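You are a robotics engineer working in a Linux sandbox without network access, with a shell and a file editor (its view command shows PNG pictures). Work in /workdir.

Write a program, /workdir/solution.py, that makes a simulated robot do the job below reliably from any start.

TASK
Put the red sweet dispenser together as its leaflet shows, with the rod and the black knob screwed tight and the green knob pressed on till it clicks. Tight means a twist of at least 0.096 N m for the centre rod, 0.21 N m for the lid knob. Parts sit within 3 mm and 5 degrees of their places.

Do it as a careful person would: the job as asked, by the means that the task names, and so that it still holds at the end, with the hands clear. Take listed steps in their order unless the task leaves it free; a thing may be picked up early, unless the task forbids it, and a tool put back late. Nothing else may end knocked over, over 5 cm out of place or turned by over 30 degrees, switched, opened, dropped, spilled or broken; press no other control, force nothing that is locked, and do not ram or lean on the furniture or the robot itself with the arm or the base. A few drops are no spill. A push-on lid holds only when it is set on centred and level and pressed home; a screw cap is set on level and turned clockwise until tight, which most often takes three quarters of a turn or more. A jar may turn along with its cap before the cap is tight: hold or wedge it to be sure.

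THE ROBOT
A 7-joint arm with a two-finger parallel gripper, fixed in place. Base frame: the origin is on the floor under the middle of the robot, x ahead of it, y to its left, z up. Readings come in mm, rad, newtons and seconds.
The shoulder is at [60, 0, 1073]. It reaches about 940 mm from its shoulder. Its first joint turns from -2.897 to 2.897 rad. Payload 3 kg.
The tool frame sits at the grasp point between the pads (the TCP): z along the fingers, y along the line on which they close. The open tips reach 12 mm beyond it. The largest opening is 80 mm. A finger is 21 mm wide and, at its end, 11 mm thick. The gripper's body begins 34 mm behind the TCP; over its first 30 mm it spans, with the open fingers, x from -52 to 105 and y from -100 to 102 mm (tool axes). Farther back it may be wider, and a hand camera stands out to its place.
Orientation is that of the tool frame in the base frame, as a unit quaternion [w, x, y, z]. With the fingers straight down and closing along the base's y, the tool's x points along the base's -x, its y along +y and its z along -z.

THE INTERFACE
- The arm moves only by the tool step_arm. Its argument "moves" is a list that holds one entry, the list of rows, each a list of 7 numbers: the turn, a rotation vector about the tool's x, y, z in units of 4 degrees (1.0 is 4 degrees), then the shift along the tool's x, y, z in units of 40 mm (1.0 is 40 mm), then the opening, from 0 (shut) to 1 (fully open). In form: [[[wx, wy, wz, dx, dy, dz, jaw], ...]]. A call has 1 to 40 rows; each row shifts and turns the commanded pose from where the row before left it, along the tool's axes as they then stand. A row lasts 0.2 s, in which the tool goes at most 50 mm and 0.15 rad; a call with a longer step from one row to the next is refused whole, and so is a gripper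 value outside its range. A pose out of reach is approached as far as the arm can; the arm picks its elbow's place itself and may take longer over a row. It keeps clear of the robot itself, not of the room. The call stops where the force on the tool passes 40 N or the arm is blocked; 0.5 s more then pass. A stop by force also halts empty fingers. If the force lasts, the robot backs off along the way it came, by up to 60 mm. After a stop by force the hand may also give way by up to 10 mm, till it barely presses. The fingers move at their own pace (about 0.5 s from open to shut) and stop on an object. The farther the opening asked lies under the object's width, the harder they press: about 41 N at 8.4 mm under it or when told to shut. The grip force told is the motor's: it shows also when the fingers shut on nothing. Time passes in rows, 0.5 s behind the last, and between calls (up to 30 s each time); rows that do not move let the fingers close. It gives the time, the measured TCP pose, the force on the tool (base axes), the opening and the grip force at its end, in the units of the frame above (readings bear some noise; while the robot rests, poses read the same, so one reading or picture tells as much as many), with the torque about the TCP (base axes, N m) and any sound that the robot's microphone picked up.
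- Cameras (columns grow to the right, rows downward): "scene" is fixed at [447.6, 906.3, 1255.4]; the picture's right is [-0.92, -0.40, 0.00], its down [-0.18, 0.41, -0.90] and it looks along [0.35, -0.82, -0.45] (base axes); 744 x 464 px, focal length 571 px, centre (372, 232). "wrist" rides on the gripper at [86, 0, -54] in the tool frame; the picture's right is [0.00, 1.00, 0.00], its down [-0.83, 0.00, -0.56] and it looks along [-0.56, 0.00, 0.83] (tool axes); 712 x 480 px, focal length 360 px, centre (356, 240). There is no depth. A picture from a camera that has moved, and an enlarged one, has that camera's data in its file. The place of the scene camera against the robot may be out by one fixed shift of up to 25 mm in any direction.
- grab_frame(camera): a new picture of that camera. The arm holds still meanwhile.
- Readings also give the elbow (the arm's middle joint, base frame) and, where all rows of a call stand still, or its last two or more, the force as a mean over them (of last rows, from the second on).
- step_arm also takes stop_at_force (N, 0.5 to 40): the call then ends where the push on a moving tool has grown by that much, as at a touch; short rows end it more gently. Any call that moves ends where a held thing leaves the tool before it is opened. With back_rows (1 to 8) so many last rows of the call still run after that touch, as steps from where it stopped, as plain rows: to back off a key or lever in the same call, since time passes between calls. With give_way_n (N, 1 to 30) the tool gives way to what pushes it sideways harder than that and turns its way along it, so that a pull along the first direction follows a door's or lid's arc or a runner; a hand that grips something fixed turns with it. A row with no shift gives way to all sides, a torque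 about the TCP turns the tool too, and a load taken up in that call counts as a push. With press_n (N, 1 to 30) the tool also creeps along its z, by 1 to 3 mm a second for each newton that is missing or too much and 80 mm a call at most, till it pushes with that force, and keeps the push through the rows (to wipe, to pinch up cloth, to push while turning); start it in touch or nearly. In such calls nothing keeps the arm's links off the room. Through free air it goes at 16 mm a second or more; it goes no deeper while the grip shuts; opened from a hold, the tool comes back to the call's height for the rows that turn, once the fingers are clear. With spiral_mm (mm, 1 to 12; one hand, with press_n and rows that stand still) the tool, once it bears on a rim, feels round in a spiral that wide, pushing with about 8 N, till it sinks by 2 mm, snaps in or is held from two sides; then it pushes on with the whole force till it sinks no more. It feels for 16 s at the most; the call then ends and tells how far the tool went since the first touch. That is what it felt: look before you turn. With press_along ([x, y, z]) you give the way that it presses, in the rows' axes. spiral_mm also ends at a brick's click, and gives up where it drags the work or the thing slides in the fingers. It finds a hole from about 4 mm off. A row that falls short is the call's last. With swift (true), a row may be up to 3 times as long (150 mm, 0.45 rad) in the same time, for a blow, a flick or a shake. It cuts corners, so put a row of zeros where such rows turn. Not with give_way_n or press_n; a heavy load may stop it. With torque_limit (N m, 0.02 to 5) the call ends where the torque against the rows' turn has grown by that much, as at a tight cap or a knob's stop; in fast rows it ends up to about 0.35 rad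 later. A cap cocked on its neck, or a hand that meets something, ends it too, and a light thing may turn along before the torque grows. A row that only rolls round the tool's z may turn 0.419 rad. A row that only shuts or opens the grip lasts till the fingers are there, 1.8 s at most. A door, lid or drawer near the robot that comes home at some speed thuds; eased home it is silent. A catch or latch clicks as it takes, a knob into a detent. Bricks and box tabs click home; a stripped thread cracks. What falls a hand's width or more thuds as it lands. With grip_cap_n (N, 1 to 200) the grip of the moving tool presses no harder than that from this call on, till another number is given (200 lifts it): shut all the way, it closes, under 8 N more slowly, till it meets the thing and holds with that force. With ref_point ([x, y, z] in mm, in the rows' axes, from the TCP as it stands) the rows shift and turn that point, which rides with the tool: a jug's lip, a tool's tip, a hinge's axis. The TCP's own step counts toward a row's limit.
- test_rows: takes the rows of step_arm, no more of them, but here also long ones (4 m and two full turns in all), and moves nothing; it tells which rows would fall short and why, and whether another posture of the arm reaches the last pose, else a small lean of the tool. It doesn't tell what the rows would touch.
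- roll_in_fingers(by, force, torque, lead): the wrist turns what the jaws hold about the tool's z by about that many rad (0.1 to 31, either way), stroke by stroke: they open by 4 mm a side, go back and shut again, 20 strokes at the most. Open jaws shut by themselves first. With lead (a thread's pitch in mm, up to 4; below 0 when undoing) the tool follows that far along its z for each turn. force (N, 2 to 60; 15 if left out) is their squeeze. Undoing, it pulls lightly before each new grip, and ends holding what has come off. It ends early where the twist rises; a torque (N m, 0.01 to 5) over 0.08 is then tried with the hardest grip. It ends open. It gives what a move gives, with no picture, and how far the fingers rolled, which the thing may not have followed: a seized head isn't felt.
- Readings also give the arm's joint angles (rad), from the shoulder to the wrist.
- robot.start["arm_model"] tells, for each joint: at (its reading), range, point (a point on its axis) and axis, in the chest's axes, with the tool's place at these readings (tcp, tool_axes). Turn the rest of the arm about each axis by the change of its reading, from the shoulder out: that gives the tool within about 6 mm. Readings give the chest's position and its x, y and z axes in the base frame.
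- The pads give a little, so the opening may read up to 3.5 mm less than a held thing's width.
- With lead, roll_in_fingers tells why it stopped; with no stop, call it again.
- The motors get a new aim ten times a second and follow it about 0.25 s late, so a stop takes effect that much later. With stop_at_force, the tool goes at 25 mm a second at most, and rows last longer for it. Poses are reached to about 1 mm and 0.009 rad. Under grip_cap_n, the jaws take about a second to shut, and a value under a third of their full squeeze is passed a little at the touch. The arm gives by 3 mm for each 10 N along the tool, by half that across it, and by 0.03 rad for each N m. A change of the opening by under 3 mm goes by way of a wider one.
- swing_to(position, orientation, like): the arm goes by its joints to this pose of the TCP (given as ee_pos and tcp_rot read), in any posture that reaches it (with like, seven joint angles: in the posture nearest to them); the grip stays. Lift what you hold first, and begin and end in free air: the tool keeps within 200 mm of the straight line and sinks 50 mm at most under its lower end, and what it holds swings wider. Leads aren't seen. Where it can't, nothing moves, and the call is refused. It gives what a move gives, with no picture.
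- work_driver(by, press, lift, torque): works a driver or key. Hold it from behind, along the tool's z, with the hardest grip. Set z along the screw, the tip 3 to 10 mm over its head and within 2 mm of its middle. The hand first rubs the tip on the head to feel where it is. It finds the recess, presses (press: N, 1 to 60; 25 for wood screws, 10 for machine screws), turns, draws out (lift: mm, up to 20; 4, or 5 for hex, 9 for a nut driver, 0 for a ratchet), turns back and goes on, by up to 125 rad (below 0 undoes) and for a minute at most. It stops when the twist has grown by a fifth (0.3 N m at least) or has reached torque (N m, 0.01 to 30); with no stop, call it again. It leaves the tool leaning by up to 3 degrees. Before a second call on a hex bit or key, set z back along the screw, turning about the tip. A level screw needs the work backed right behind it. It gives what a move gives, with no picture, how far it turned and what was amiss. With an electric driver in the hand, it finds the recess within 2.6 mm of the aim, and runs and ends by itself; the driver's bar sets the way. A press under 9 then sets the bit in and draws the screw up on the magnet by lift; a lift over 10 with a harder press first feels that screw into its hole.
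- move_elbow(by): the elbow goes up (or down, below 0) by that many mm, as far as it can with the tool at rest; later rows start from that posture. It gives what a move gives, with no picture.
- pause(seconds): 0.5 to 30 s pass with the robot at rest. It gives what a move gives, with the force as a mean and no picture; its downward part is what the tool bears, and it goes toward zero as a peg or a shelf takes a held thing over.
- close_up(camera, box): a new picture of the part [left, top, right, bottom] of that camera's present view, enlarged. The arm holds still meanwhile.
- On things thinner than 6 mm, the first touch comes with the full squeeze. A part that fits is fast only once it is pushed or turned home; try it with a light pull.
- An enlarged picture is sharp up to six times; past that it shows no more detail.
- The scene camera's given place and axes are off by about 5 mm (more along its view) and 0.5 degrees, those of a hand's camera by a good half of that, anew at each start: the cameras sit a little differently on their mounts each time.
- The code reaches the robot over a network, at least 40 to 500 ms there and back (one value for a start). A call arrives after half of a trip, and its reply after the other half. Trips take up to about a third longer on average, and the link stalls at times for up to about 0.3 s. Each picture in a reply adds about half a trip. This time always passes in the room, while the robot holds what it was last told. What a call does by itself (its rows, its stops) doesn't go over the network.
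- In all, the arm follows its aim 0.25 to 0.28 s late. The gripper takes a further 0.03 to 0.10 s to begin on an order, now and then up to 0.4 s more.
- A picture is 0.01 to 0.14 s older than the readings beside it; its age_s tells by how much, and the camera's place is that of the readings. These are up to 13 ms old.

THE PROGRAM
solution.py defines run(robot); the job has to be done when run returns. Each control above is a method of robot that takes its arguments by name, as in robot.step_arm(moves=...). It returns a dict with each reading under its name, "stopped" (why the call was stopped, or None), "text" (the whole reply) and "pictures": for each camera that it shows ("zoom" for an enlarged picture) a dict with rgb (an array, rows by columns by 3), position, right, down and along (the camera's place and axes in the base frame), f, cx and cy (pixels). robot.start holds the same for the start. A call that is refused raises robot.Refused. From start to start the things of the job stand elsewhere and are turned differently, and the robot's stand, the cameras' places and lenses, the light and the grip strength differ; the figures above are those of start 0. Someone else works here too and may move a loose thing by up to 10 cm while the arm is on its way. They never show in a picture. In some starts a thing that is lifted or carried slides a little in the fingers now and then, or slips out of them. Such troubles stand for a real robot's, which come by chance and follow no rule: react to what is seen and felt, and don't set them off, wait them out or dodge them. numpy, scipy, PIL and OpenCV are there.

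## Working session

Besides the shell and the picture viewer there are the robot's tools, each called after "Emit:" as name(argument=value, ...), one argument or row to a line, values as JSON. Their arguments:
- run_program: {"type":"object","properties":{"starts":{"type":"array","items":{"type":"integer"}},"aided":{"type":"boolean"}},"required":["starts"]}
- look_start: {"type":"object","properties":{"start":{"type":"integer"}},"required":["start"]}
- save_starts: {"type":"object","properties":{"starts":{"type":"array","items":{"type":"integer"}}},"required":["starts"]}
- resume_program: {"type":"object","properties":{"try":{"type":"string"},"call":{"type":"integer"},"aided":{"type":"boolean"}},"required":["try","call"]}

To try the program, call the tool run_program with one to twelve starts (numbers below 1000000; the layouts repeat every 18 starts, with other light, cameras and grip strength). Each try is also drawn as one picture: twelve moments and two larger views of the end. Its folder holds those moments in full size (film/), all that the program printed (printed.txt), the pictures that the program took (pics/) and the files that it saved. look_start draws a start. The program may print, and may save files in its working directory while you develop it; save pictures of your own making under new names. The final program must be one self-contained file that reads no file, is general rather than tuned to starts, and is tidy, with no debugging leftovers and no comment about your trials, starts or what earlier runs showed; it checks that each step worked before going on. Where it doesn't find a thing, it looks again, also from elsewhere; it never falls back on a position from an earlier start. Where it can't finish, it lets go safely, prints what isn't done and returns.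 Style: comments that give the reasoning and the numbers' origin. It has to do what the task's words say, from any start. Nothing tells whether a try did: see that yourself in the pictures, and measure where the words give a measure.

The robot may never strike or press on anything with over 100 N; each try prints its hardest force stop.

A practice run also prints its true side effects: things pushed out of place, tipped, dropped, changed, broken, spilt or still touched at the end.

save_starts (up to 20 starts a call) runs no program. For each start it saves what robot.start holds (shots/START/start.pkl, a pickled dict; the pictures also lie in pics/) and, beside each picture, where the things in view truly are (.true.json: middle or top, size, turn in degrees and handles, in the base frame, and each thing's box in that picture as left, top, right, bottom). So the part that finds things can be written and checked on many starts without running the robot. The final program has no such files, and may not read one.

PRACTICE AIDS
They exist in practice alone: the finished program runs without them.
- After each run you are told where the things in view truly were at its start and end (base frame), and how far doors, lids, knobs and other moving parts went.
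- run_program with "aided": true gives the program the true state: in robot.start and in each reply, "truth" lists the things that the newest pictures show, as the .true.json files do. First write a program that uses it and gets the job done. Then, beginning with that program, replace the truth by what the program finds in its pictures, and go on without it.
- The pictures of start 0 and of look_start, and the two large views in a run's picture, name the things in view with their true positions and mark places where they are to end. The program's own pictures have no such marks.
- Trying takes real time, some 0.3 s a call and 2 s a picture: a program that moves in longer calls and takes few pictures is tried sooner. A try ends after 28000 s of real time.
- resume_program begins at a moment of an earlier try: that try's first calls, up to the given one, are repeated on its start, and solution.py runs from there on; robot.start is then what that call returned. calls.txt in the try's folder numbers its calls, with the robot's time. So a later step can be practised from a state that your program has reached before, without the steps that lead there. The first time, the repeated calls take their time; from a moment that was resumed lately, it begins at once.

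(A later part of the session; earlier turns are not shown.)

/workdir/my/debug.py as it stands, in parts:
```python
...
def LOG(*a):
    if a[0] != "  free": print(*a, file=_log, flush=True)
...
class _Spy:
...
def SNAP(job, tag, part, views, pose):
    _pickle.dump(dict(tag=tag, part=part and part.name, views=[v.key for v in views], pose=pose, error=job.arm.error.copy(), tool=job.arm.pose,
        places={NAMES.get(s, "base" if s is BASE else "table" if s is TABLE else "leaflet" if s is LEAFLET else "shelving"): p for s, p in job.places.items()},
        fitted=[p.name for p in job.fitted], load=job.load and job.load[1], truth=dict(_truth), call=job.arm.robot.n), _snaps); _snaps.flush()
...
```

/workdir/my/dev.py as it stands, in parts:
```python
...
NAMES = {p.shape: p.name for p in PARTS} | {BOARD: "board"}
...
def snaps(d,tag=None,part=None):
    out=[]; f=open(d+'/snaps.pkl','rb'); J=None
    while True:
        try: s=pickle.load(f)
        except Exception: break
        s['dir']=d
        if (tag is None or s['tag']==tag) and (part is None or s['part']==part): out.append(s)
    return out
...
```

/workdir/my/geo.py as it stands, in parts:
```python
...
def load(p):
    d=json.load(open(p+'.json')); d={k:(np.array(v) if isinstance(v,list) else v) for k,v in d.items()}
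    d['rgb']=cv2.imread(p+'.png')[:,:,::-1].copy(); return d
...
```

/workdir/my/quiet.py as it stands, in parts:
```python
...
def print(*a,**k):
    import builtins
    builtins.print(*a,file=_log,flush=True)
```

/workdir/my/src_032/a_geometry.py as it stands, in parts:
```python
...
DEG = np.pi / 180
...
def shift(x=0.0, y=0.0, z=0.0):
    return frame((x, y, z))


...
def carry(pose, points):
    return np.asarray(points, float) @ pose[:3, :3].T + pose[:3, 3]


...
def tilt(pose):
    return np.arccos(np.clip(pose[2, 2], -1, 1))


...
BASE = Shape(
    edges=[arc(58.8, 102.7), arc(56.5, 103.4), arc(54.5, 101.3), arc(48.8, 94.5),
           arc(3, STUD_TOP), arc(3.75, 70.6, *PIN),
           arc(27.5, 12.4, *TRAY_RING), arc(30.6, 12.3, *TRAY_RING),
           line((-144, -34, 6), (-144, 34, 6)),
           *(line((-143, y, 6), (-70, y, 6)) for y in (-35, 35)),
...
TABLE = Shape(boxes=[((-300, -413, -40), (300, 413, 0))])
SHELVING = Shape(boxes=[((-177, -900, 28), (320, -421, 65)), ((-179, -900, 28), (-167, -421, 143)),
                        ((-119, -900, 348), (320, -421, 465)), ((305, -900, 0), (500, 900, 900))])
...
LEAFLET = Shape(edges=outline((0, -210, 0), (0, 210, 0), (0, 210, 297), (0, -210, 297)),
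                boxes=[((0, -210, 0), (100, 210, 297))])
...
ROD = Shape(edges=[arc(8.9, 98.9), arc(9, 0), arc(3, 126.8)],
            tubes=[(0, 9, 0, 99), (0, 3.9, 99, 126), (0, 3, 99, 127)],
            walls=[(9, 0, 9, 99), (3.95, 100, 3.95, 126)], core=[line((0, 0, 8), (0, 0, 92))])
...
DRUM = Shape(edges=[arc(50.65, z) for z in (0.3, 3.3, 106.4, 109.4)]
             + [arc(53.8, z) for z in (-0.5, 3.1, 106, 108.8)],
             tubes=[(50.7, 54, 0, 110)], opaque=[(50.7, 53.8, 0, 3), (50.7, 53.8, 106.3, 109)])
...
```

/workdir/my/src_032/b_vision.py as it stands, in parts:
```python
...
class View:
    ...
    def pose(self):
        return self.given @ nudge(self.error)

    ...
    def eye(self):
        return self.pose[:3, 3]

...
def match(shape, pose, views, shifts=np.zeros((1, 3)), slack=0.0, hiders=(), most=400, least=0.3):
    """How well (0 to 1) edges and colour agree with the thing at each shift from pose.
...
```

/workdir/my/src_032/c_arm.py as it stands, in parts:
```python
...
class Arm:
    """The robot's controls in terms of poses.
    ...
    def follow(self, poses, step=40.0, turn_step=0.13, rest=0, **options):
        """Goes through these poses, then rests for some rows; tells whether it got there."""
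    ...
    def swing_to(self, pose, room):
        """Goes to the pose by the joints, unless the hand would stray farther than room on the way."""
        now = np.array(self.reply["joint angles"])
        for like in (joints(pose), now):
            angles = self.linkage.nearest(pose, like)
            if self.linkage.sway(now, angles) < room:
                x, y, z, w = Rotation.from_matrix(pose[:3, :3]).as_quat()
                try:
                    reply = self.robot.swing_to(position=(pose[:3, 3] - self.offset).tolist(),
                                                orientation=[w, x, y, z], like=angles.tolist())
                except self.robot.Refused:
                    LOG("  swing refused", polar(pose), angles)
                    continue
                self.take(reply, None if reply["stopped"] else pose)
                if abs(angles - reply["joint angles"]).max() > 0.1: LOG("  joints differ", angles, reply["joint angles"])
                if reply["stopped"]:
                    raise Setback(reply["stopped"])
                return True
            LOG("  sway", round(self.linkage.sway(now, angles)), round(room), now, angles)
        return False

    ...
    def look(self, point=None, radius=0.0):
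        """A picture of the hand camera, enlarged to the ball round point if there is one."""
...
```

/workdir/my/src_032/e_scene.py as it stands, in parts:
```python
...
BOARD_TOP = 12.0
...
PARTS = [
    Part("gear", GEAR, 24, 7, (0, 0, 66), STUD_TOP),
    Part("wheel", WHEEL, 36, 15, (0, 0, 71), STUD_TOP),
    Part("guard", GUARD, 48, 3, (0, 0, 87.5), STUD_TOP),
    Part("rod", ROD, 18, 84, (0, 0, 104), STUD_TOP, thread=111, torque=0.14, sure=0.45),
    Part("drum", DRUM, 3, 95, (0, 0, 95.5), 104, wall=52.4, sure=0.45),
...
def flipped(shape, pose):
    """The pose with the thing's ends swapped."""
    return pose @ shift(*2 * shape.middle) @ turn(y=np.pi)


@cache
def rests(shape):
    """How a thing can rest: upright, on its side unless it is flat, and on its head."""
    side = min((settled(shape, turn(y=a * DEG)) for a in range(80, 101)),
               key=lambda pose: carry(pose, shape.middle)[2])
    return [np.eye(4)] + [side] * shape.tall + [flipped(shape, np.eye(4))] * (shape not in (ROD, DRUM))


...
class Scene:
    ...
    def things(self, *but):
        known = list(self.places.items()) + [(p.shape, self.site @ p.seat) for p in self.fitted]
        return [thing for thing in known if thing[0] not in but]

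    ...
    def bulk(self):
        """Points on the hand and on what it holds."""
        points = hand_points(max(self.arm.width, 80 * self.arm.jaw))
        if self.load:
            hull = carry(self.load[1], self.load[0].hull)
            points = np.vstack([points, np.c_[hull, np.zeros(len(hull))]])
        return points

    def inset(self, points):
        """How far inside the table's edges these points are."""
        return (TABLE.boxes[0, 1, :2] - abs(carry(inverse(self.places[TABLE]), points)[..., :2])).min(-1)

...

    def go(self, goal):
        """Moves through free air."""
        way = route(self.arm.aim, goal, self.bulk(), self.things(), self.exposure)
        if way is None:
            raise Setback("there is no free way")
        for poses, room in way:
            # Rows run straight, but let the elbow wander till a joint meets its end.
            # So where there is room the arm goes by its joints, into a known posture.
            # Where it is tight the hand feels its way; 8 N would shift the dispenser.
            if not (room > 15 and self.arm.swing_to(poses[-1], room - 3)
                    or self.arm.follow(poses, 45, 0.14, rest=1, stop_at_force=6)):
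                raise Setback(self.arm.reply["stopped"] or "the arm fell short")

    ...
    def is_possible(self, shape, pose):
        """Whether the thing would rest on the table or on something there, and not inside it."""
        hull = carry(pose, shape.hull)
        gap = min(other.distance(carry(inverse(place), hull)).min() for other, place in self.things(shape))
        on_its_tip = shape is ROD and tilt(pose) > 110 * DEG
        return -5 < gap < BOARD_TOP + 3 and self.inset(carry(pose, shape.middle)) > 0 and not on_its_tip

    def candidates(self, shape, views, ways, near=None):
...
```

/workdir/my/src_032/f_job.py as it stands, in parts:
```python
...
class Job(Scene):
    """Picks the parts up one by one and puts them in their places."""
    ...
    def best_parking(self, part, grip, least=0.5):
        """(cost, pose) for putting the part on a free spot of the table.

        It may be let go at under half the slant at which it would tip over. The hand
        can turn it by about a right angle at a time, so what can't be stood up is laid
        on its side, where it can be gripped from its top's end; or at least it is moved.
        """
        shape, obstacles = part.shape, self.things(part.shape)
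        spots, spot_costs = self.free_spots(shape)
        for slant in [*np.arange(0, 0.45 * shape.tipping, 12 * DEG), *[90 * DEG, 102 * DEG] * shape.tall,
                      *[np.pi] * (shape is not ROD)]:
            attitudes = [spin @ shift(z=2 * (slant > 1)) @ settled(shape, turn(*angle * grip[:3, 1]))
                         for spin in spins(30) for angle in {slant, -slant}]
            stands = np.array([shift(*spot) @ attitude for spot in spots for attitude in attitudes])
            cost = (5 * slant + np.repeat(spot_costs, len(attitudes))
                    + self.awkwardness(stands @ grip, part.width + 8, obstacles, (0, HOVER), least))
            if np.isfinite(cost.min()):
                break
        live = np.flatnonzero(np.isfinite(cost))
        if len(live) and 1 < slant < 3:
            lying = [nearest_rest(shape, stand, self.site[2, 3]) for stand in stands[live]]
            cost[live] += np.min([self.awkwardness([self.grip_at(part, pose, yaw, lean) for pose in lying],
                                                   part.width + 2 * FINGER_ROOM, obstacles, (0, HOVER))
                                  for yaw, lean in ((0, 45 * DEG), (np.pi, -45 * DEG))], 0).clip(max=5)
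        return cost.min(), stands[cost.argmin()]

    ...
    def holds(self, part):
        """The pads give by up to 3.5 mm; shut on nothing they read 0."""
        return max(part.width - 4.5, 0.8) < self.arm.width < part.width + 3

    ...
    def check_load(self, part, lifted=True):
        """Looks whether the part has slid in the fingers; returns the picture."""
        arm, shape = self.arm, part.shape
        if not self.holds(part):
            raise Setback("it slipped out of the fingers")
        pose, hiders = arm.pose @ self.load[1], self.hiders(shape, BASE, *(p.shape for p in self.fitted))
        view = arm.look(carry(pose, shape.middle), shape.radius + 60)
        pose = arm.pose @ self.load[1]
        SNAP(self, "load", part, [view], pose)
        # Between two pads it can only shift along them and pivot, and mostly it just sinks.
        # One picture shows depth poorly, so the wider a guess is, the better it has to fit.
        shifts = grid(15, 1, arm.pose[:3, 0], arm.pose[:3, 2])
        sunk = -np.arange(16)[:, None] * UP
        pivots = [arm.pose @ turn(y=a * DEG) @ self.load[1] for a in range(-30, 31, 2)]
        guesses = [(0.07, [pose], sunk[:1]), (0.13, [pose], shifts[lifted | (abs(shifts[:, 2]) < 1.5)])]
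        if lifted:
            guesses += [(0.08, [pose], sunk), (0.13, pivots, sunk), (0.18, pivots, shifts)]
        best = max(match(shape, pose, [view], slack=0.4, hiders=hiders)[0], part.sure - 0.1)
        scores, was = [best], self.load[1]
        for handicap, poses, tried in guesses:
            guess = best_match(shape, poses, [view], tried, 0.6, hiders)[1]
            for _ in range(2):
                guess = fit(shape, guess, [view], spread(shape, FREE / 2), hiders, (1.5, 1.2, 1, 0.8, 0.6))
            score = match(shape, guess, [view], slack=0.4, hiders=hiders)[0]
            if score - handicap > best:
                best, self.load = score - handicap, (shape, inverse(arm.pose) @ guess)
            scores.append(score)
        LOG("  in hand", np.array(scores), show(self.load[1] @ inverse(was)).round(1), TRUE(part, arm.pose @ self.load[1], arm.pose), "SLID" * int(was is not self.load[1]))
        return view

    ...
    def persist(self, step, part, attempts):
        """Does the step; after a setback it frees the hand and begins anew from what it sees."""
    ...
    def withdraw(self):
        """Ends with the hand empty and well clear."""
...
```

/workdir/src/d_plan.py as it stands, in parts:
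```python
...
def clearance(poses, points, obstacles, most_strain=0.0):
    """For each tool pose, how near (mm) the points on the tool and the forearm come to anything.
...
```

```bash
cd /workdir; export OMP_NUM_THREADS=1 OPENBLAS_NUM_THREADS=1
cat > my/ed.py <<'E'
def rep(path,*pairs):
    s=open('/workdir/src/'+path).read()
    for a,b in zip(pairs[::2],pairs[1::2]):
        assert s.count(a)==1,(s.count(a),a); s=s.replace(a,b)
    open('/workdir/src/'+path,'w').write(s)
E
python3 - <<'E'
exec(open('my/ed.py').read())
rep('e_scene.py',
'''        """Moves through free air."""
''','''        """Moves through free air."""
        self.unwind()
''',
'''    def go(self, goal):
''','''    def unwind(self):
        """Rows can turn the wrist over, and then no planned way suits it. Higher up it can swing back."""
        arm = self.arm
        for _ in range(6):
            if abs(arm.reply["joint angles"][4]) > 2:
                arm.follow([shift(z=50) @ arm.aim], rest=1, stop_at_force=6)
                arm.swing_to(arm.aim, clearance([arm.aim], self.bulk(), self.things(), np.inf)[0] - 3)
                LOG("  unwind", arm.reply["joint angles"], arm.pose[:3, 3])

    def go(self, goal):
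''',
'''        on_its_tip = shape is ROD and tilt(pose) > 110 * DEG
        return -5 < gap < BOARD_TOP + 3 and self.inset(carry(pose, shape.middle)) > 0 and not on_its_tip
''','''        if tilt(pose) > 110 * DEG and not stands_on_head(shape):
            return False
        return -5 < gap < BOARD_TOP + 3 and self.inset(carry(pose, shape.middle)) > 0
''',
'''@cache
def rests(shape):
    """How a thing can rest: upright, on its side unless it is flat, and on its head."""
''','''def stands_on_head(shape):
    """The rod can't, and the flat parts land as they are carried: with their hubs up."""
    return shape.tall and shape is not ROD


@cache
def rests(shape):
    """How a thing can rest: upright, on its side unless it is flat, and on its head if that differs."""
''',
'''    return [np.eye(4)] + [side] * shape.tall + [flipped(shape, np.eye(4))] * (shape not in (ROD, DRUM))
''','''    head = flipped(shape, np.eye(4))
    return [np.eye(4)] + [side] * shape.tall + [head] * (stands_on_head(shape) and shape is not DRUM)
''')
rep('f_job.py','''*[np.pi] * (shape is not ROD)]:''','''*[np.pi] * stands_on_head(shape)]:''',
'''        scores, was = [best], self.load[1]
''','''        scores, was = [best], self.load[1]  #D
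''','''            scores.append(score)
''','''            scores.append(score)  #D
''')
rep('c_arm.py','''LOG("  joints differ", angles, reply["joint angles"])
''','''LOG("  joints differ", angles, reply["joint angles"])  #D
''')
E
cat > my/strip.py <<'E'
import glob,re,sys
out=[]
for f in sorted(glob.glob('/workdir/src/*.py')):
    t=''.join(l for l in open(f) if not re.match(r'\s*(LOG|SNAP)\(',l) and not l.rstrip().endswith('#D'))
    out.append(t.strip('\n'))
open(sys.argv[1],'w').write('\n\n\n'.join(out)+'\n')
E
python3 my/strip.py my/final.py; python3 -m pyflakes my/final.py 2>&1 | head; awk 'length>108{print FILENAME":"FNR": "length}' my/final.py | wc -l; awk 'length>100' my/final.py | wc -l; wc my/final.py; grep -nE "LOG|SNAP|NAMES|TRUE|show\(" my/final.py; grep -n "fell short" runs/032_start91/log.txt | head -2; grep -n "" runs/032_start91/calls.txt | awk -F'[ :]+' '$0 ~ /20(3[5-9]|4[0-6])\./' | cut -c1-140
```

```text
python3.13: No module named pyflakes
15
83
  2026  12973 101500 my/final.py
316:SETBACK green knob the arm fell short 33.2 [-124.28 -113.38  151.76] 2043.2
323:SETBACK green knob the arm fell short 33.2 [-126.92 -111.34  167.99] 2060.5
699:699 2039.9 s step_arm
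700:700 2043.2 s step_arm
701:701 2043.7 s close_up
```

```bash
cd /workdir; export OMP_NUM_THREADS=1 OPENBLAS_NUM_THREADS=1
cat > my/mkresume.py <<'E'
# usage: mkresume.py dir call part  -> my/x_resume.py
exec(open('my/dev.py').read()); import base64
d,call,name=sys.argv[1],int(sys.argv[2]),sys.argv[3]
s=[s for s in snaps(d) if s['call']<=call][-1]; print(s['tag'],s['call'],s['part'],s['load'] is not None)
st=pickle.load(open('shots/%s/start.pkl'%d.split('start')[1],'rb'))
lens=st['pictures']['wrist']
data=dict(s={k:s[k] for k in('places','fitted','load','error')},model=st['arm_model'],f=lens['f'],shape=lens['rgb'].shape,name=name)
open('my/x_resume.py','w').write('''

import base64
_D=_pickle.loads(base64.b64decode(%r))
def _practice(robot):
    robot.start=dict(robot.start,arm_model=_D['model'],pictures={'wrist':{'f':_D['f'],'rgb':np.zeros(_D['shape'])}})
    J=Job(Arm(robot)); s=_D['s']; P={p.name:p for p in PARTS}
    S={v:k for k,v in NAMES.items()}|{'base':BASE,'table':TABLE,'leaflet':LEAFLET,'shelving':SHELVING}
    J.arm.error[:]=s['error']; J.places={S[k]:v for k,v in s['places'].items()}; J.fitted=[P[n] for n in s['fitted']]
    if s['load'] is not None and J.holds(P[_D['name']]): J.load=(P[_D['name']].shape,s['load'])
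    J.arm.look()
    try:
        for part in PARTS[len(J.fitted):]: J.persist(J.put_in,part,10)
        print('done')
    except Setback as e: print('FAILED',e)
    J.withdraw()
def run(robot):
    _practice(_Spy(robot))
'''%base64.b64encode(pickle.dumps(data)))
E
ls shots | tr '\n' ' '
```

```text
0 1 10 11 12 13 14 15 16 17 2 200 201 202 203 204 205 206 207 208 209 21 210 211 212 213 214 215 216 217 218 219 220 221 222 223 224 225 226 227 228 229 230 231 232 233 234 235 236 237 238 239 240 241 242 243 244 245 246 247 248 249 250 251 252 253 254 255 256 257 258 3 4 5 6 7 8 9 
```

Emit:
save_starts(
  starts=[91],
)

```text
shots/91: start.pkl, pics/000_scene.true.json, pics/000_wrist.true.json
```

```bash
cd /workdir; ls; ls my src; wc -l src/*.py; cat my/build.sh; cat my/strip.py; cat my/mkresume.py
```

```text
my
pics
runs
shots
solution.py
src
start0
my:
basefit.py
brief.sh
build.sh
cals.pkl
debug.py
dev.py
ed.py
err1.npy
final.py
fit0.py
geo.py
leaflets.pkl
lib0.py
m_scene0.png
m_scene1.png
m_wrist0.png
m_wrist1.png
mkresume.py
mont.py
moved_a.pkl
moved_b.pkl
noway.pkl
o1.txt
o2.txt
o60_new.txt
o60_old.txt
o62.txt
o65a.txt
o65b.txt
partfit.py
quiet.py
refine.py
src_017
src_019
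src_024
src_025
src_030
src_031
src_032
strip.py
t1.png
t10.py
t11.py
t12.py
t13.py
t14.py
t15.py
t2.png
t20.py
t21.py
t22.py
t23.py
t24.py
t3.py
t30.py
t31.py
t32.py
t33.py
t34.py
t35.py
t36.py
t37.py
t38.py
t39.py
t4.py
t40.py
t41.py
t42.py
t43.py
t44.py
t45.py
t46.py
t47.py
t48.py
t49.py
t5.py
t50.py
t51.py
t52.py
t53.py
t54.py
t55.py
t56.py
t57.py
t58.py
t59.py
t6.py
t60.py
t61.py
t62.py
t63.py
t64.py
t65.py
t66.py
t67.py
t7.py
t8.py
t9.py
t_base.py
t_base2.py
t_parts.py
tile.py
x1.npy
x1.py
x2.py
x3.py
x4.py
x5.py
x_drop.py
x_flip.py
x_look.py
x_over.py

src:
a_geometry.py
b_vision.py
c_arm.py
d_plan.py
e_scene.py
f_job.py
   285 src/a_geometry.py
   290 src/b_vision.py
   143 src/c_arm.py
   221 src/d_plan.py
   507 src/e_scene.py
   617 src/f_job.py
  2063 total
cd /workdir; cat src/*.py my/debug.py $1 > solution.py
import glob,re,sys
out=[]
for f in sorted(glob.glob('/workdir/src/*.py')):
    t=''.join(l for l in open(f) if not re.match(r'\s*(LOG|SNAP)\(',l) and not l.rstrip().endswith('#D'))
    out.append(t.strip('\n'))
open(sys.argv[1],'w').write('\n\n\n'.join(out)+'\n')
# usage: mkresume.py dir call part  -> my/x_resume.py
exec(open('my/dev.py').read()); import base64
d,call,name=sys.argv[1],int(sys.argv[2]),sys.argv[3]
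s=[s for s in snaps(d) if s['call']<=call][-1]; print(s['tag'],s['call'],s['part'],s['load'] is not None)
st=pickle.load(open('shots/%s/start.pkl'%d.split('start')[1],'rb'))
lens=st['pictures']['wrist']
data=dict(s={k:s[k] for k in('places','fitted','load','error')},model=st['arm_model'],f=lens['f'],shape=lens['rgb'].shape,name=name)
open('my/x_resume.py','w').write('''

import base64
_D=_pickle.loads(base64.b64decode(%r))
def _practice(robot):
    robot.start=dict(robot.start,arm_model=_D['model'],pictures={'wrist':{'f':_D['f'],'rgb':np.zeros(_D['shape'])}})
    J=Job(Arm(robot)); s=_D['s']; P={p.name:p for p in PARTS}
    S={v:k for k,v in NAMES.items()}|{'base':BASE,'table':TABLE,'leaflet':LEAFLET,'shelving':SHELVING}
    J.arm.error[:]=s['error']; J.places={S[k]:v for k,v in s['places'].items()}; J.fitted=[P[n] for n in s['fitted']]
    if s['load'] is not None and J.holds(P[_D['name']]): J.load=(P[_D['name']].shape,s['load'])
    J.arm.look()
    try:
        for part in PARTS[len(J.fitted):]: J.persist(J.put_in,part,10)
        print('done')
    except Setback as e: print('FAILED',e)
    J.withdraw()
def run(robot):
    _practice(_Spy(robot))
'''%base64.b64encode(pickle.dumps(data)))
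```

```bash
cd /workdir; cat src/a_geometry.py src/b_vision.py
```

```text
"""Puts the sweet dispenser together in the order of its leaflet.

Each thing has a small model of its edges and its bulk. The edges are fitted to
the hand camera's pictures: on the table, in the fingers and in the finished
place. The bulk is what the hand is planned around. Lengths are in mm, angles
in rad unless named otherwise, and poses are 4 x 4 matrices in the base frame.
"""
import itertools
from contextlib import suppress
from functools import cache

import cv2
import numpy as np
from scipy.optimize import least_squares
from scipy.spatial.transform import Rotation

DEG = np.pi / 180
UP = np.array([0.0, 0.0, 1.0])


class Setback(Exception):
    """A step didn't work; it is tried again from what is seen then."""


# ---------------------------------------------------------------- poses

def frame(position=(0, 0, 0), rotation=np.eye(3)):
    pose = np.eye(4)
    pose[:3, :3], pose[:3, 3] = rotation, position
    return pose


def shift(x=0.0, y=0.0, z=0.0):
    return frame((x, y, z))


def turn(x=0.0, y=0.0, z=0.0):
    return frame(rotation=cv2.Rodrigues(np.array([x, y, z], float))[0])


def inverse(pose):
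    return frame(-pose[:3, :3].T @ pose[:3, 3], pose[:3, :3].T)


def carry(pose, points):
    return np.asarray(points, float) @ pose[:3, :3].T + pose[:3, 3]


def nudge(six):
    return shift(*six[:3]) @ turn(*six[3:])


def rotvec(pose):
    return Rotation.from_matrix(pose[:3, :3]).as_rotvec()


def length(vectors):
    return np.linalg.norm(vectors, axis=-1)


def unit(vectors):
    return vectors / (length(vectors)[..., None] + 1e-12)


def wrap(angle):
    return (angle + np.pi) % (2 * np.pi) - np.pi


def heading(pose):
    return np.arctan2(pose[1, 0], pose[0, 0])


def tilt(pose):
    return np.arccos(np.clip(pose[2, 2], -1, 1))


def apart(a, b):
    return length(a[:3, 3] - b[:3, 3])


def swing(a, b):
    """The shortest turn that takes direction a to direction b."""
    axis = np.cross(a, b)
    return turn(*unit(axis) * np.arctan2(length(axis), np.dot(a, b)))


DOWN = turn(y=np.pi)    # fingers down, camera on the robot's side


def hand(yaw, lean=0.0):
    """A downward tool; with lean its fingers point away from the camera's side."""
    return turn(z=yaw) @ DOWN @ turn(y=-lean)


# ---------------------------------------------------------------- shapes

def arc(radius, z, x=0.0, y=0.0, span=(0, 360)):
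    """Points and tangents of a level circle, or of a part of it."""
    count = max(48, int(radius * (span[1] - span[0]) * DEG / 1.5))
    a = np.linspace(*span, count, endpoint=False) * DEG
    return (np.c_[x + radius * np.cos(a), y + radius * np.sin(a), np.full(count, z)],
            np.c_[-np.sin(a), np.cos(a), np.zeros(count)])


def line(a, b, step=1.5):
    a, b = np.array(a, float), np.array(b, float)
    count = max(2, int(length(b - a) / step))
    along = (np.arange(count) + 0.5) / count
    return a + along[:, None] * (b - a), np.tile(unit(b - a), (count, 1))


def spoke(degrees, r0, r1, z):
    c, s = np.cos(degrees * DEG), np.sin(degrees * DEG)
    return line((r0 * c, r0 * s, z), (r1 * c, r1 * s, z))


def outline(*corners):
    return [line(a, b) for a, b in zip(corners, corners[1:] + corners[:1])]


class Shape:
    """A thing in its own frame, whose origin is the middle of its foot.

    edges: its sharp edges. tubes: round solids (inner radius, outer radius,
    bottom, top). boxes: solids (low corner, high corner). walls: round sides
    whose outline shows (radius, bottom, radius, top). core: points inside it,
    which show its colour from any side. opaque: the tubes that can't be seen
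    through, where those aren't all.
    """

    def __init__(self, edges=(), tubes=(), boxes=(), walls=(), colour=None, core=(),
                 opaque=None):
        self.points = np.vstack([np.zeros((0, 3))] + [e[0] for e in edges])
        self.tangents = np.vstack([np.zeros((0, 3))] + [e[1] for e in edges])
        self.tubes, self.boxes, self.walls = tubes, np.array(boxes, float), walls
        self.colour, self.opaque = colour, opaque or tubes
        self.core = np.vstack([np.zeros((0, 3))] + [e[0][::4] for e in core])
        self.hull = np.vstack([self.points[::4]] + [arc(outer, z)[0][::4] for _, outer, *ends in tubes
                                                    for z in np.linspace(*ends, 3)])
        self.middle = np.array([0, 0, self.hull[:, 2].max(initial=0) / 2])
        self.radius = length(self.hull - self.middle).max(initial=0)
        # The slant at which it tips over; a tall thing can rest on its side.
        self.tipping = np.arctan2(self.hull[:, 0].max(initial=0), self.middle[2])
        self.tall = bool(self.tipping < 63 * DEG)

    def edges(self, eye, most):
        """Of about `most` points on edges and side outlines, those that can be seen from eye."""
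        points, tangents = [self.points], [self.tangents]
        for r0, z0, r1, z1 in self.walls:
            away = length(eye[:2])
            if away > 1.2 * max(r0, r1):
                for side in (-1, 1):
                    a = np.arctan2(eye[1], eye[0]) + side * np.arccos(r1 / away)
                    c, s = np.cos(a), np.sin(a)
                    # Long straight lines are common in a room, so they get no more say than a rim.
                    p, t = line((r0 * c, r0 * s, z0), (r1 * c, r1 * s, z1), max(1.5, (z1 - z0) / 24))
                    points.append(p)
                    tangents.append(t)
        every = 1 + sum(map(len, points)) // most
        points, tangents = np.vstack(points)[::every], np.vstack(tangents)[::every]
        seen = ~self.hides(points, eye)
        return points[seen], tangents[seen]

    def hides(self, points, eye, skin=0.4):
        """Which points have this solid between them and eye."""
        hidden = np.zeros(len(points), bool)
        ray = eye - points
        ray[abs(ray) < 1e-9] = 1e-9

        def slab(axis, low, high):
            t = (np.array([[low + skin], [high - skin]]) - points[:, axis]) / ray[:, axis]
            return t.min(0), t.max(0)

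        def barrel(radius):
            a, b = (ray[:, :2] ** 2).sum(1), (ray[:, :2] * points[:, :2]).sum(1)
            root = np.sqrt(np.maximum(b * b - a * ((points[:, :2] ** 2).sum(1) - radius ** 2), 0))
            return (-b - root) / a, (-b + root) / a

        def common(*spans):
            return (np.max([s[0] for s in spans], 0).clip(0),
                    np.min([s[1] for s in spans], 0).clip(max=1))

        for inner, outer, bottom, top in self.opaque:
            enter, leave = common(slab(2, bottom, top), barrel(outer - skin))
            bore = barrel(inner + skin)
            hidden |= (enter < leave) & ~((inner > 0) & (bore[0] <= enter) & (leave <= bore[1]))
        for low, high in self.boxes:
            enter, leave = common(*(slab(k, low[k], high[k]) for k in range(3)))
            hidden |= enter < leave
        return hidden

    def distance(self, points):
        """How far each point is from the solid (below 0 inside it)."""
        def beyond(*excess):
            return (np.sqrt(sum(np.maximum(e, 0) ** 2 for e in excess))
                    + np.minimum(np.maximum.reduce(excess), 0))

        x, y, z = np.moveaxis(points, -1, 0)
        radius = np.hypot(x, y)
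        found = [beyond(np.maximum(inner - radius, radius - outer) if inner else radius - outer,
                        np.maximum(bottom - z, z - top))
                 for inner, outer, bottom, top in self.tubes]
        found += [beyond(*(np.maximum(a - v, v - b) for a, v, b in zip(low, (x, y, z), high)))
                  for low, high in self.boxes]
        return np.minimum.reduce(found)


def stacked(layers):
    """One shape for (shape, height) pairs on a common axis; only the lowest has boxes."""
    def lifted(tubes, z):
        return [(inner, outer, bottom + z, top + z) for inner, outer, bottom, top in tubes]

    return Shape(edges=[(shape.points + z * UP, shape.tangents) for shape, z in layers],
                 tubes=[t for shape, z in layers for t in lifted(shape.tubes, z)],
                 opaque=[t for shape, z in layers for t in lifted(shape.opaque, z)],
                 walls=[(r0, z0 + z, r1, z1 + z) for shape, z in layers for r0, z0, r1, z1 in shape.walls],
                 boxes=layers[0][0].boxes)


# All sizes below were measured in enlarged pictures taken from several sides.
# The dispenser's frame has x away from the chute and the side box towards -y.
# Boxes reach down into the table, so that nothing can seem to fit under them.
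STUD_TOP = 110.5
PIN = (0.0, -93.8)
TRAY_RING = (-109.0, 0.0)
BASE = Shape(
    edges=[arc(58.8, 102.7), arc(56.5, 103.4), arc(54.5, 101.3), arc(48.8, 94.5),
           arc(3, STUD_TOP), arc(3.75, 70.6, *PIN),
           arc(27.5, 12.4, *TRAY_RING), arc(30.6, 12.3, *TRAY_RING),
           line((-144, -34, 6), (-144, 34, 6)),
           *(line((-143, y, 6), (-70, y, 6)) for y in (-35, 35)),
           spoke(155, 23, 41, 65.6), spoke(205, 23, 41, 65.6)],
    tubes=[(0, 65.7, 0, 11), (0, 58.8, 0, 65.6), (48.8, 58.8, 65, 94.5), (54.5, 58.8, 94, 101.6),
           (56, 58.8, 101, 103), (0, 5.5, 65, 102), (0, 3.3, 102, STUD_TOP)],
    boxes=[((-19, -112, -20), (19, -55, 60)), ((-144, -35, -20), (-55, 35, 6)),
           ((-83, -19, 44), (-55, 19, 60)), ((-2.5, -96, 60), (2.5, -91, 71))],
    colour="red",
    core=[arc(50, 100), arc(52, 20), arc(35, 50), arc(15, 3, *TRAY_RING), arc(10, 30, 0, -98),
          arc(12, 50, 0, -75), arc(10, 10, 0, -98)])

# The table top, and in its frame the shelving at its right edge and the wall behind.
TABLE_FRONT = Shape(edges=[line((-300, -413, 0), (-300, 413, 0))])
TABLE_SIDES = Shape(edges=[line((-300, y, 0), (300, y, 0)) for y in (-413, 413)])
TABLE = Shape(boxes=[((-300, -413, -40), (300, 413, 0))])
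SHELVING = Shape(boxes=[((-177, -900, 28), (320, -421, 65)), ((-179, -900, 28), (-167, -421, 143)),
                        ((-119, -900, 348), (320, -421, 465)), ((305, -900, 0), (500, 900, 900))])

# The leaflet is an A3 card that leans back from its lower edge; its stand fills the room behind.
LEAFLET_LEAN = 30 * DEG
LEAFLET = Shape(edges=outline((0, -210, 0), (0, 210, 0), (0, 210, 297), (0, -210, 297)),
                boxes=[((0, -210, 0), (100, 210, 297))])
BOARD = Shape(edges=outline((-85, -30, 12), (85, -30, 12), (85, 30, 12), (-85, 30, 12)),
              boxes=[((-85, -30, -20), (85, 30, 12))], colour="wood",
              core=[line((-78, y, 9), (78, y, 9)) for y in (-20, 20)])

# The parts' edges are rounded off, so they show about 1 mm inside the parts' full heights.
GEAR = Shape(edges=[arc(12, 18.7), arc(5.9, 19.3), arc(12, 4.3), arc(37.8, 3.8)],
             tubes=[(6, 37.5, 0, 3.8), (6, 12, 0, 19)], walls=[(12, 4.5, 12, 18.7)],
             colour="yellow", core=[arc(30, 3), arc(18, 3)])
WHEEL = Shape(edges=[arc(18, 24.9), arc(12.5, 25.4), arc(44.8, 12.9), arc(44.8, 0.3)],
              tubes=[(12.5, 44.8, 0.3, 13), (12.5, 18, 0.3, 25)], walls=[(17.9, 14, 17.9, 24.9)],
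              colour="white", core=[arc(43, 12), arc(15.2, 24)])
# The guard's plate spans 240 degrees; in its place the gap faces +x.
GUARD = Shape(edges=[arc(23.9, 13.5), arc(18.6, 14.2), arc(48.2, 2, span=(60, 300)),
                     spoke(60, 25, 48, 2), spoke(300, 25, 48, 2)],
              tubes=[(18.6, 48, 0, 2.2), (18.6, 24, 0, 13.8)], walls=[(24, 3, 24, 13.5)],
              colour="blue", core=[arc(38, 2, span=(66, 294)), arc(21.3, 13)])
ROD = Shape(edges=[arc(8.9, 98.9), arc(9, 0), arc(3, 126.8)],
            tubes=[(0, 9, 0, 99), (0, 3.9, 99, 126), (0, 3, 99, 127)],
            walls=[(9, 0, 9, 99), (3.95, 100, 3.95, 126)], core=[line((0, 0, 8), (0, 0, 92))])
# Of the clear drum, mainly a frosted band at each end shows.
DRUM = Shape(edges=[arc(50.65, z) for z in (0.3, 3.3, 106.4, 109.4)]
             + [arc(53.8, z) for z in (-0.5, 3.1, 106, 108.8)],
             tubes=[(50.7, 54, 0, 110)], opaque=[(50.7, 53.8, 0, 3), (50.7, 53.8, 106.3, 109)])
LID = Shape(edges=[arc(19.5, 22.9), arc(4.4, 23.4), arc(58.8, 8.8), arc(58.8, 0.2)],
            tubes=[(0, 58.8, 0, 9), (0, 19.5, 0, 23.1)], walls=[(19.5, 10, 19.5, 22.9)],
            colour="red", core=[arc(50, 8), arc(30, 8)])
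BLACK_KNOB = Shape(edges=[arc(15, 18.2), arc(15, 0.5)], tubes=[(0, 15, 0.5, 18.4)],
                   walls=[(14.9, 1, 14.9, 18)], colour="black", core=[arc(10, 15), arc(10, 6)])
GREEN_KNOB = Shape(edges=[arc(17, 22.5), arc(17, 0.6)], tubes=[(0, 17, 0.6, 22.7)],
                   walls=[(16.8, 1, 16.8, 22)], colour="green", core=[arc(12, 19), arc(12, 8)])
CUP = Shape(edges=[arc(27.4, 33.3), arc(25.8, 33.8), arc(24.9, 0)],
            tubes=[(25.5, 26, 0, 33.4), (0, 24.9, 0, 2)], walls=[(25.1, 0, 27.4, 33.3)],
            opaque=[(0, 24.9, 0, 2), (24, 25.2, 0, 14), (25, 26.2, 13, 33)], core=[arc(8, 6), arc(8, 16)])

# ---------------------------------------------------------------- seeing

# The hand camera's nominal place on the tool; columns: right, down, along.
MOUNT = frame((86.1, 0, -53.7), [[0, -0.8269, -0.5624], [1, 0, 0], [0, -0.5624, 0.8269]])
DIRECTIONS = 8      # edge directions that a search tells apart


def finger_boxes(opening):
    """Pad, slanted stem and root of both fingers, as corner points in the tool frame."""
    sections = [(11, 0, 11), (-8, 0, 14), (-27, 14, 27), (-36, 14, 27)]     # z, inner y, outer y
    return [np.array([(x, side * (opening / 2 + y), z) for z, *ys in pair for y in ys
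                      for x in (-10.5, 10.5)])
            for side in (-1, 1) for pair in zip(sections, sections[1:])]


class View:
    """One picture. error is the camera's offset on its mount, shared by all its pictures."""

    def __init__(self, picture, error, opening=None):
        axes = np.array([picture[k] for k in ("right", "down", "along")], float).T
        self.given = frame(picture["position"], Rotation.from_matrix(axes).as_matrix())
        self.error, self.f = error, picture["f"]
        self.centre = np.array([picture["cx"], picture["cy"]]) - 0.5
        self.image = cv2.GaussianBlur(picture["rgb"].astype(np.float32), (0, 0), 1.0)
        self.tool = self.given @ inverse(MOUNT)
        self.free = np.zeros(self.image.shape[:2], np.uint8)
        self.free[4:-4, 4:-4] = 1
        self.cache = {}
        if opening is not None:
            for corners in finger_boxes(opening):
                # 1 mm more all round covers what the finger's model leaves out.
                corners = corners + np.sign(corners - corners.mean(0))
                hull = cv2.convexHull(self.project(carry(self.tool, corners)).astype(np.int32))
                cv2.fillConvexPoly(self.free, hull, 0)

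    @property
    def pose(self):
        return self.given @ nudge(self.error)

    @property
    def eye(self):
        return self.pose[:3, 3]

    def project(self, points, pose=None):
        local = carry(inverse(self.pose if pose is None else pose), points)
        return local[..., :2] / np.maximum(local[..., 2:], 1.0) * self.f + self.centre

    def scale(self, point):
        """Pixels for each mm at this point."""
        return self.f / max(carry(inverse(self.pose), point)[2], 30.0)

    def pixels(self, points, shifts=np.zeros((1, 3))):
        """Flat pixel numbers for each shift and point; those outside land on the masked border."""
        back = inverse(self.pose)
        x, y, depth = (carry(back, points).T.astype(np.float32)[:, None]
                       + (back[:3, :3] @ shifts.T).astype(np.float32)[..., None])
        scale = np.float32(self.f) / np.maximum(depth, 1)
        rows, columns = self.free.shape
        u, v = ((a * scale + float(c + 0.5)).clip(0, n - 1).astype(np.int32)
                for a, c, n in zip((x, y), self.centre, (columns, rows)))
        return v * columns + u

    def shows(self, points):
        return self.free.take(self.pixels(points)[0]) > 0

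    def normals(self, points, tangents):
        along = unit(self.project(points + 0.2 * tangents) - self.project(points))
        return np.c_[along[:, 1], -along[:, 0]]

    def edge_maps(self, slack):
        """For each direction, how clear an edge (0 to 1) lies within slack pixels."""
        if "edges" not in self.cache:
            gx, gy = (cv2.Sobel(self.image, cv2.CV_32F, *d, scale=1 / 8) for d in ((1, 0), (0, 1)))
            xx, yy, xy = (gx * gx).sum(2), (gy * gy).sum(2), (gx * gy).sum(2)
            contrast = np.hypot(xx - yy, 2 * xy) / (self.image.mean(2) + 40) ** 2
            # Grain and soft shadows change by under 1.5 % a pixel, the drum's rim by 4 %.
            strength = contrast ** 2 / (contrast ** 2 + 0.02 ** 4)
            angle = np.arctan2(2 * xy, xx - yy)
            self.cache["edges"] = [
                (255 * strength * np.cos(angle - 2 * np.pi * k / DIRECTIONS).clip(0) ** 2)
                .astype(np.uint8) for k in range(DIRECTIONS)]
        if slack not in self.cache:
            disc = cv2.getStructuringElement(cv2.MORPH_ELLIPSE, (2 * slack + 1,) * 2)
            maps = [cv2.dilate(m, disc) for m in self.cache["edges"]]
            # Clutter has edges in all directions; a true edge has none across it.
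            self.cache[slack] = np.array([cv2.addWeighted(m, 1, maps[k - DIRECTIONS // 2], -0.4, 0)
                                          for k, m in enumerate(maps)])
        return self.cache[slack]

    def colour(self, name):
        """Where the picture has this colour. Ratios of channels outlast changes of light."""
        if name not in self.cache:
            red, green, blue = np.moveaxis(np.log(self.image + 4), 2, 0)
            a, b = red - green, blue - green
            table = (a < -0.07) & (a > -0.3) & (b - a > -0.06) & (b < 0.1) & (self.free > 0)
            light = green - np.median(green[table] if table.mean() > 0.03 else green)
            tinge = np.median(a[table]) if table.mean() > 0.03 else -0.17
            grey = (abs(a + 0.1) < 0.22) & (abs(b) < 0.25)
            self.cache.update(
                red=(a > 0.42) & (abs(b) < 0.3), yellow=(a > 0) & (a < 0.5) & (b < -0.5),
                wood=(a > 0.08) & (a < 0.42) & (b < -0.18) & (b > -0.7),
                blue=(a < -0.3) & (b > 0.24), green=(a < -0.32) & (b < -0.22),
                white=grey & (light > 0.1), black=grey & (light < -0.33), grey=grey,
                steel=grey & (a > tinge + 0.05))
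        return self.cache[name]


def unhidden(points, eye, hiders):
    seen = np.ones(len(points), bool)
    for shape, pose in hiders:
        seen &= ~shape.hides(carry(inverse(pose), points), carry(inverse(pose), eye))
    return seen


def thinned(count, most):
    return np.linspace(0, count - 1, min(count, most)).astype(int)


def visible_edges(shape, pose, view, hiders=(), most=400):
    """Up to `most` edge points (own frame) that face the view, and their normals in it."""
    points, tangents = shape.edges(carry(inverse(pose), view.eye), 2 * most)
    chosen = thinned(len(points), most)
    chosen = chosen[unhidden(carry(pose, points[chosen]), view.eye, hiders)]
    points, tangents = points[chosen], tangents[chosen]
    return points, view.normals(carry(pose, points), tangents @ pose[:3, :3].T)


def colour_share(shape, pose, views, shifts, hiders=(), most=24):
    """How much of the thing would have its colour at each shift from pose."""
    # Standing, the steel parts mirror what is round them; lying, they mirror the ceiling.
    colour = shape.colour
    if shape in (ROD, CUP) and pose[2, 2] < 0.3:
        colour = "steel" if pose[2, 2] > -0.3 else "grey"
    if not colour:
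        return np.ones(len(shifts))
    coloured, sampled = np.zeros(len(shifts)), np.zeros(len(shifts))
    core = carry(pose, shape.core[thinned(len(shape.core), most)])
    for view in views:
        at = view.pixels(core[unhidden(core, view.eye, hiders)], shifts)
        free = view.free.take(at)
        # Close by, the hand's shadow and highlights leave little of a part's lightness.
        vague = colour in ("white", "steel", "black") and view.f / apart(view.pose, pose) > 1.8
        coloured += (view.colour("grey" if vague else colour).take(at) * free).sum(1)
        sampled += free.sum(1)
    return coloured / np.maximum(sampled, 1)


def match(shape, pose, views, shifts=np.zeros((1, 3)), slack=0.0, hiders=(), most=400, least=0.3):
    """How well (0 to 1) edges and colour agree with the thing at each shift from pose.

    slack is how far, in mm, an edge may be off. Where under the share `least`
    of the edges is in view, the score drops, so that it can't be high by chance.
    """
    found, sought = np.zeros(len(shifts)), np.zeros(len(shifts))
    for view in views:
        points, normals = visible_edges(shape, pose, view, hiders, most)
        maps = view.edge_maps(int(np.clip(round(slack * view.scale(pose[:3, 3])), 1, 8)))
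        kind = np.rint(np.arctan2(normals[:, 1], normals[:, 0]) / np.pi * DIRECTIONS).astype(int)
        at = view.pixels(carry(pose, points), shifts)
        free = view.free.take(at)
        found += (maps.take(at + kind % DIRECTIONS * view.free.size) * free).sum(1) / 255
        sought += free.sum(1)
    score = found / np.maximum(sought, least * min(most, len(shape.points)))
    # Highlights bleach up to a third of a glossy part.
    return score * (colour_share(shape, pose, views, shifts, hiders, most // 4) / 0.7).clip(max=1)


def grid(radius, step, first=(1, 0, 0), second=(0, 1, 0)):
    steps = np.arange(-(radius // step), radius // step + 1) * step
    a, b = (g.reshape(-1, 1) for g in np.meshgrid(steps, steps))
    return a * np.array(first) + b * np.array(second)


def best_match(shape, poses, views, shifts, slack, hiders=(), most=120, least=0.3):
    """The best of these poses under these shifts: (score, pose)."""
    best = (0.0, poses[0])
    for pose in poses:
        scores = match(shape, pose, views, shifts, slack, hiders, most, least)
        if scores.max() > best[0]:
            # With slack the best shifts form a plateau; its middle is the answer.
            top = shifts[scores.argmax()]
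            plateau = (scores > 0.97 * scores.max()) & (length(shifts - top) < 3 * slack + 0.1)
            best = (scores.max(), shift(*shifts[plateau].mean(0)) @ pose)
    return best


def nearest_edges(view, at, normals, window):
    """From each pixel in `at`, the signed distance to the edge along its normal, and a weight."""
    steps = np.arange(-np.ceil(window) - 1, np.ceil(window) + 1.1, 0.5)
    across = (at[:, None] + normals[:, None] * steps[:, None]).astype(np.float32)
    along = np.c_[-normals[:, 1], normals[:, 0]].astype(np.float32)[:, None]
    profile = sum(cv2.remap(view.image, across + k * along, None, cv2.INTER_LINEAR)
                  for k in (-1, 0, 1)) / 3
    slope = length(profile[:, 2:] - profile[:, :-2])
    left, mid, right = slope[:, :-2], slope[:, 1:-1], slope[:, 2:]
    contrast = mid / (profile.mean((1, 2))[:, None] + 40)
    peaks = (mid >= left) & (mid > right)
    merit = peaks * np.sqrt(contrast) * np.exp(-(steps[2:-2] / window) ** 2)
    i, k = np.arange(len(at)), merit.argmax(1)
    fine = (left[i, k] - right[i, k]) / (left[i, k] - 2 * mid[i, k] + right[i, k] - 1e-9) / 4
    weight = peaks[i, k] * contrast[i, k] ** 4 / (contrast[i, k] ** 4 + 0.02 ** 4)
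    return steps[2:-2][k] + fine.clip(-0.25, 0.25), weight


def fit(shape, pose, views, spread, hiders=(), windows=(2.0, 1.5, 1.0, 0.8, 0.6, 0.6),
        camera_spread=None):
    """The pose near `pose` at which the model's edges lie on those of the pictures.

    spread: how far each shift (mm) and turn (degrees) of the thing's own frame
    may be off; 0 keeps it. With camera_spread the camera's offset is fitted too.
    """
    units = np.array([1, 1, 1, DEG, DEG, DEG])
    sigma = np.r_[spread * units, np.zeros(6) if camera_spread is None else camera_spread * units]
    loose = np.flatnonzero(sigma)
    x = np.r_[np.zeros(6), views[0].error]
    for window in windows:
        normal, pull = np.diag(np.ones(len(loose))), -x[loose] / sigma[loose]
        for view in views:
            now = pose @ nudge(x[:6])
            points, normals = visible_edges(shape, now, view, hiders, max(400, len(shape.points) // 3))
            seen = view.shows(carry(now, points))
            points, normals = points[seen], normals[seen]
            if len(points) < 8:
                continue

            def pixels(y):
                return view.project(carry(pose @ nudge(y[:6]), points), view.given @ nudge(y[6:]))

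            at, reach = pixels(x), max(window * view.scale(now[:3, 3]), 1.5)
            miss, weight = nearest_edges(view, at, normals, reach)
            # Neighbouring points share their errors, so each counts as good to 1.5 pixels only.
            weight = weight / (1 + (miss / (0.4 * reach)) ** 2) ** 2 / 1.5 ** 2
            slopes = np.array([((pixels(x + 0.01 * sigma * (np.arange(12) == k)) - at) * normals)
                               .sum(1) * 100 for k in loose])
            normal += (slopes * weight) @ slopes.T
            pull += (slopes * weight) @ miss
        x[loose] += np.linalg.solve(normal, pull) * sigma[loose]
        views[0].error[:] = x[6:]
    return pose @ nudge(x[:6])


def search(shape, attitudes, views, spots):
    """Rough poses of the thing resting at these spots in any of these attitudes, best first.

    Its outline is taken to stay the same within a tile of 56 mm.
    """
    found = {}
    for attitude in attitudes:
        likely = spots[colour_share(shape, attitude, views, spots) > 0.3]
        for tile in np.unique(np.rint(likely[:, :2] / 56), axis=0):
            pose = shift(*tile * 56, spots[0, 2]) @ attitude
            seeing = [v for v in views if v.shows(carry(pose, shape.middle) + grid(28, 28)).any()]
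            best = best_match(shape, [pose], seeing, grid(28, 3.5), 2.3, most=64, least=len(views) / 4)
            found[tuple(tile)] = max(best, found.get(tuple(tile), best), key=lambda f: f[0])
    return [pose for score, pose in sorted(found.values(), key=lambda f: -f[0]) if score > 0.1]


CAMERA_SPREAD = np.array([3, 3, 3, 0.4, 0.4, 0.4])      # mm and degrees, from the data sheet


def calibrate(site, views):
    """Fits the dispenser's pose and the camera's offset on its mount to the same pictures.

    The rim has several edges close together, which a fit from afar would mix
    up. So each picture is first matched by itself, and the offset that explains
    their disagreement is the start for the common fit.
    """
    error = views[0].error
    marks = BASE.points[::15]
    seen = []
    for view in views:
        poses = [site @ shift(z=z) @ turn(z=yaw * DEG) for z in range(-8, 9, 2) for yaw in (-2, 0, 2)]
        _, pose = best_match(BASE, poses, [view], grid(8, 1), 0.5, most=200)
        pose = fit(BASE, pose, [view], np.array([2, 2, 2, 0, 0, 1.5]), windows=(1.5, 1.2, 1, 0.8))
        shown = marks[view.shows(carry(pose, marks))]
        seen.append((view, shown, view.project(carry(pose, shown))))
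    sigma = np.r_[5, 5, 2, 1e-3, 1e-3, 2, CAMERA_SPREAD] * np.tile([1, 1, 1, DEG, DEG, DEG], 2)

    def misses(x):
        return np.concatenate([x / sigma] + [
            (view.project(carry(site @ nudge(x[:6]), shown), view.given @ nudge(x[6:])) - at).ravel()
            for view, shown, at in seen])

    x = least_squares(misses, np.r_[np.zeros(6), error], x_scale=sigma, loss="soft_l1").x
    error[:] = x[6:]
    site = shift(*carry(site, x[:3])) @ turn(z=heading(site) + x[5])
    return fit(BASE, site, views, np.array([3, 3, 2, 0, 0, 1]), camera_spread=CAMERA_SPREAD,
               windows=(1.2, 1.0, 0.8, 0.8, 0.6, 0.6))
```

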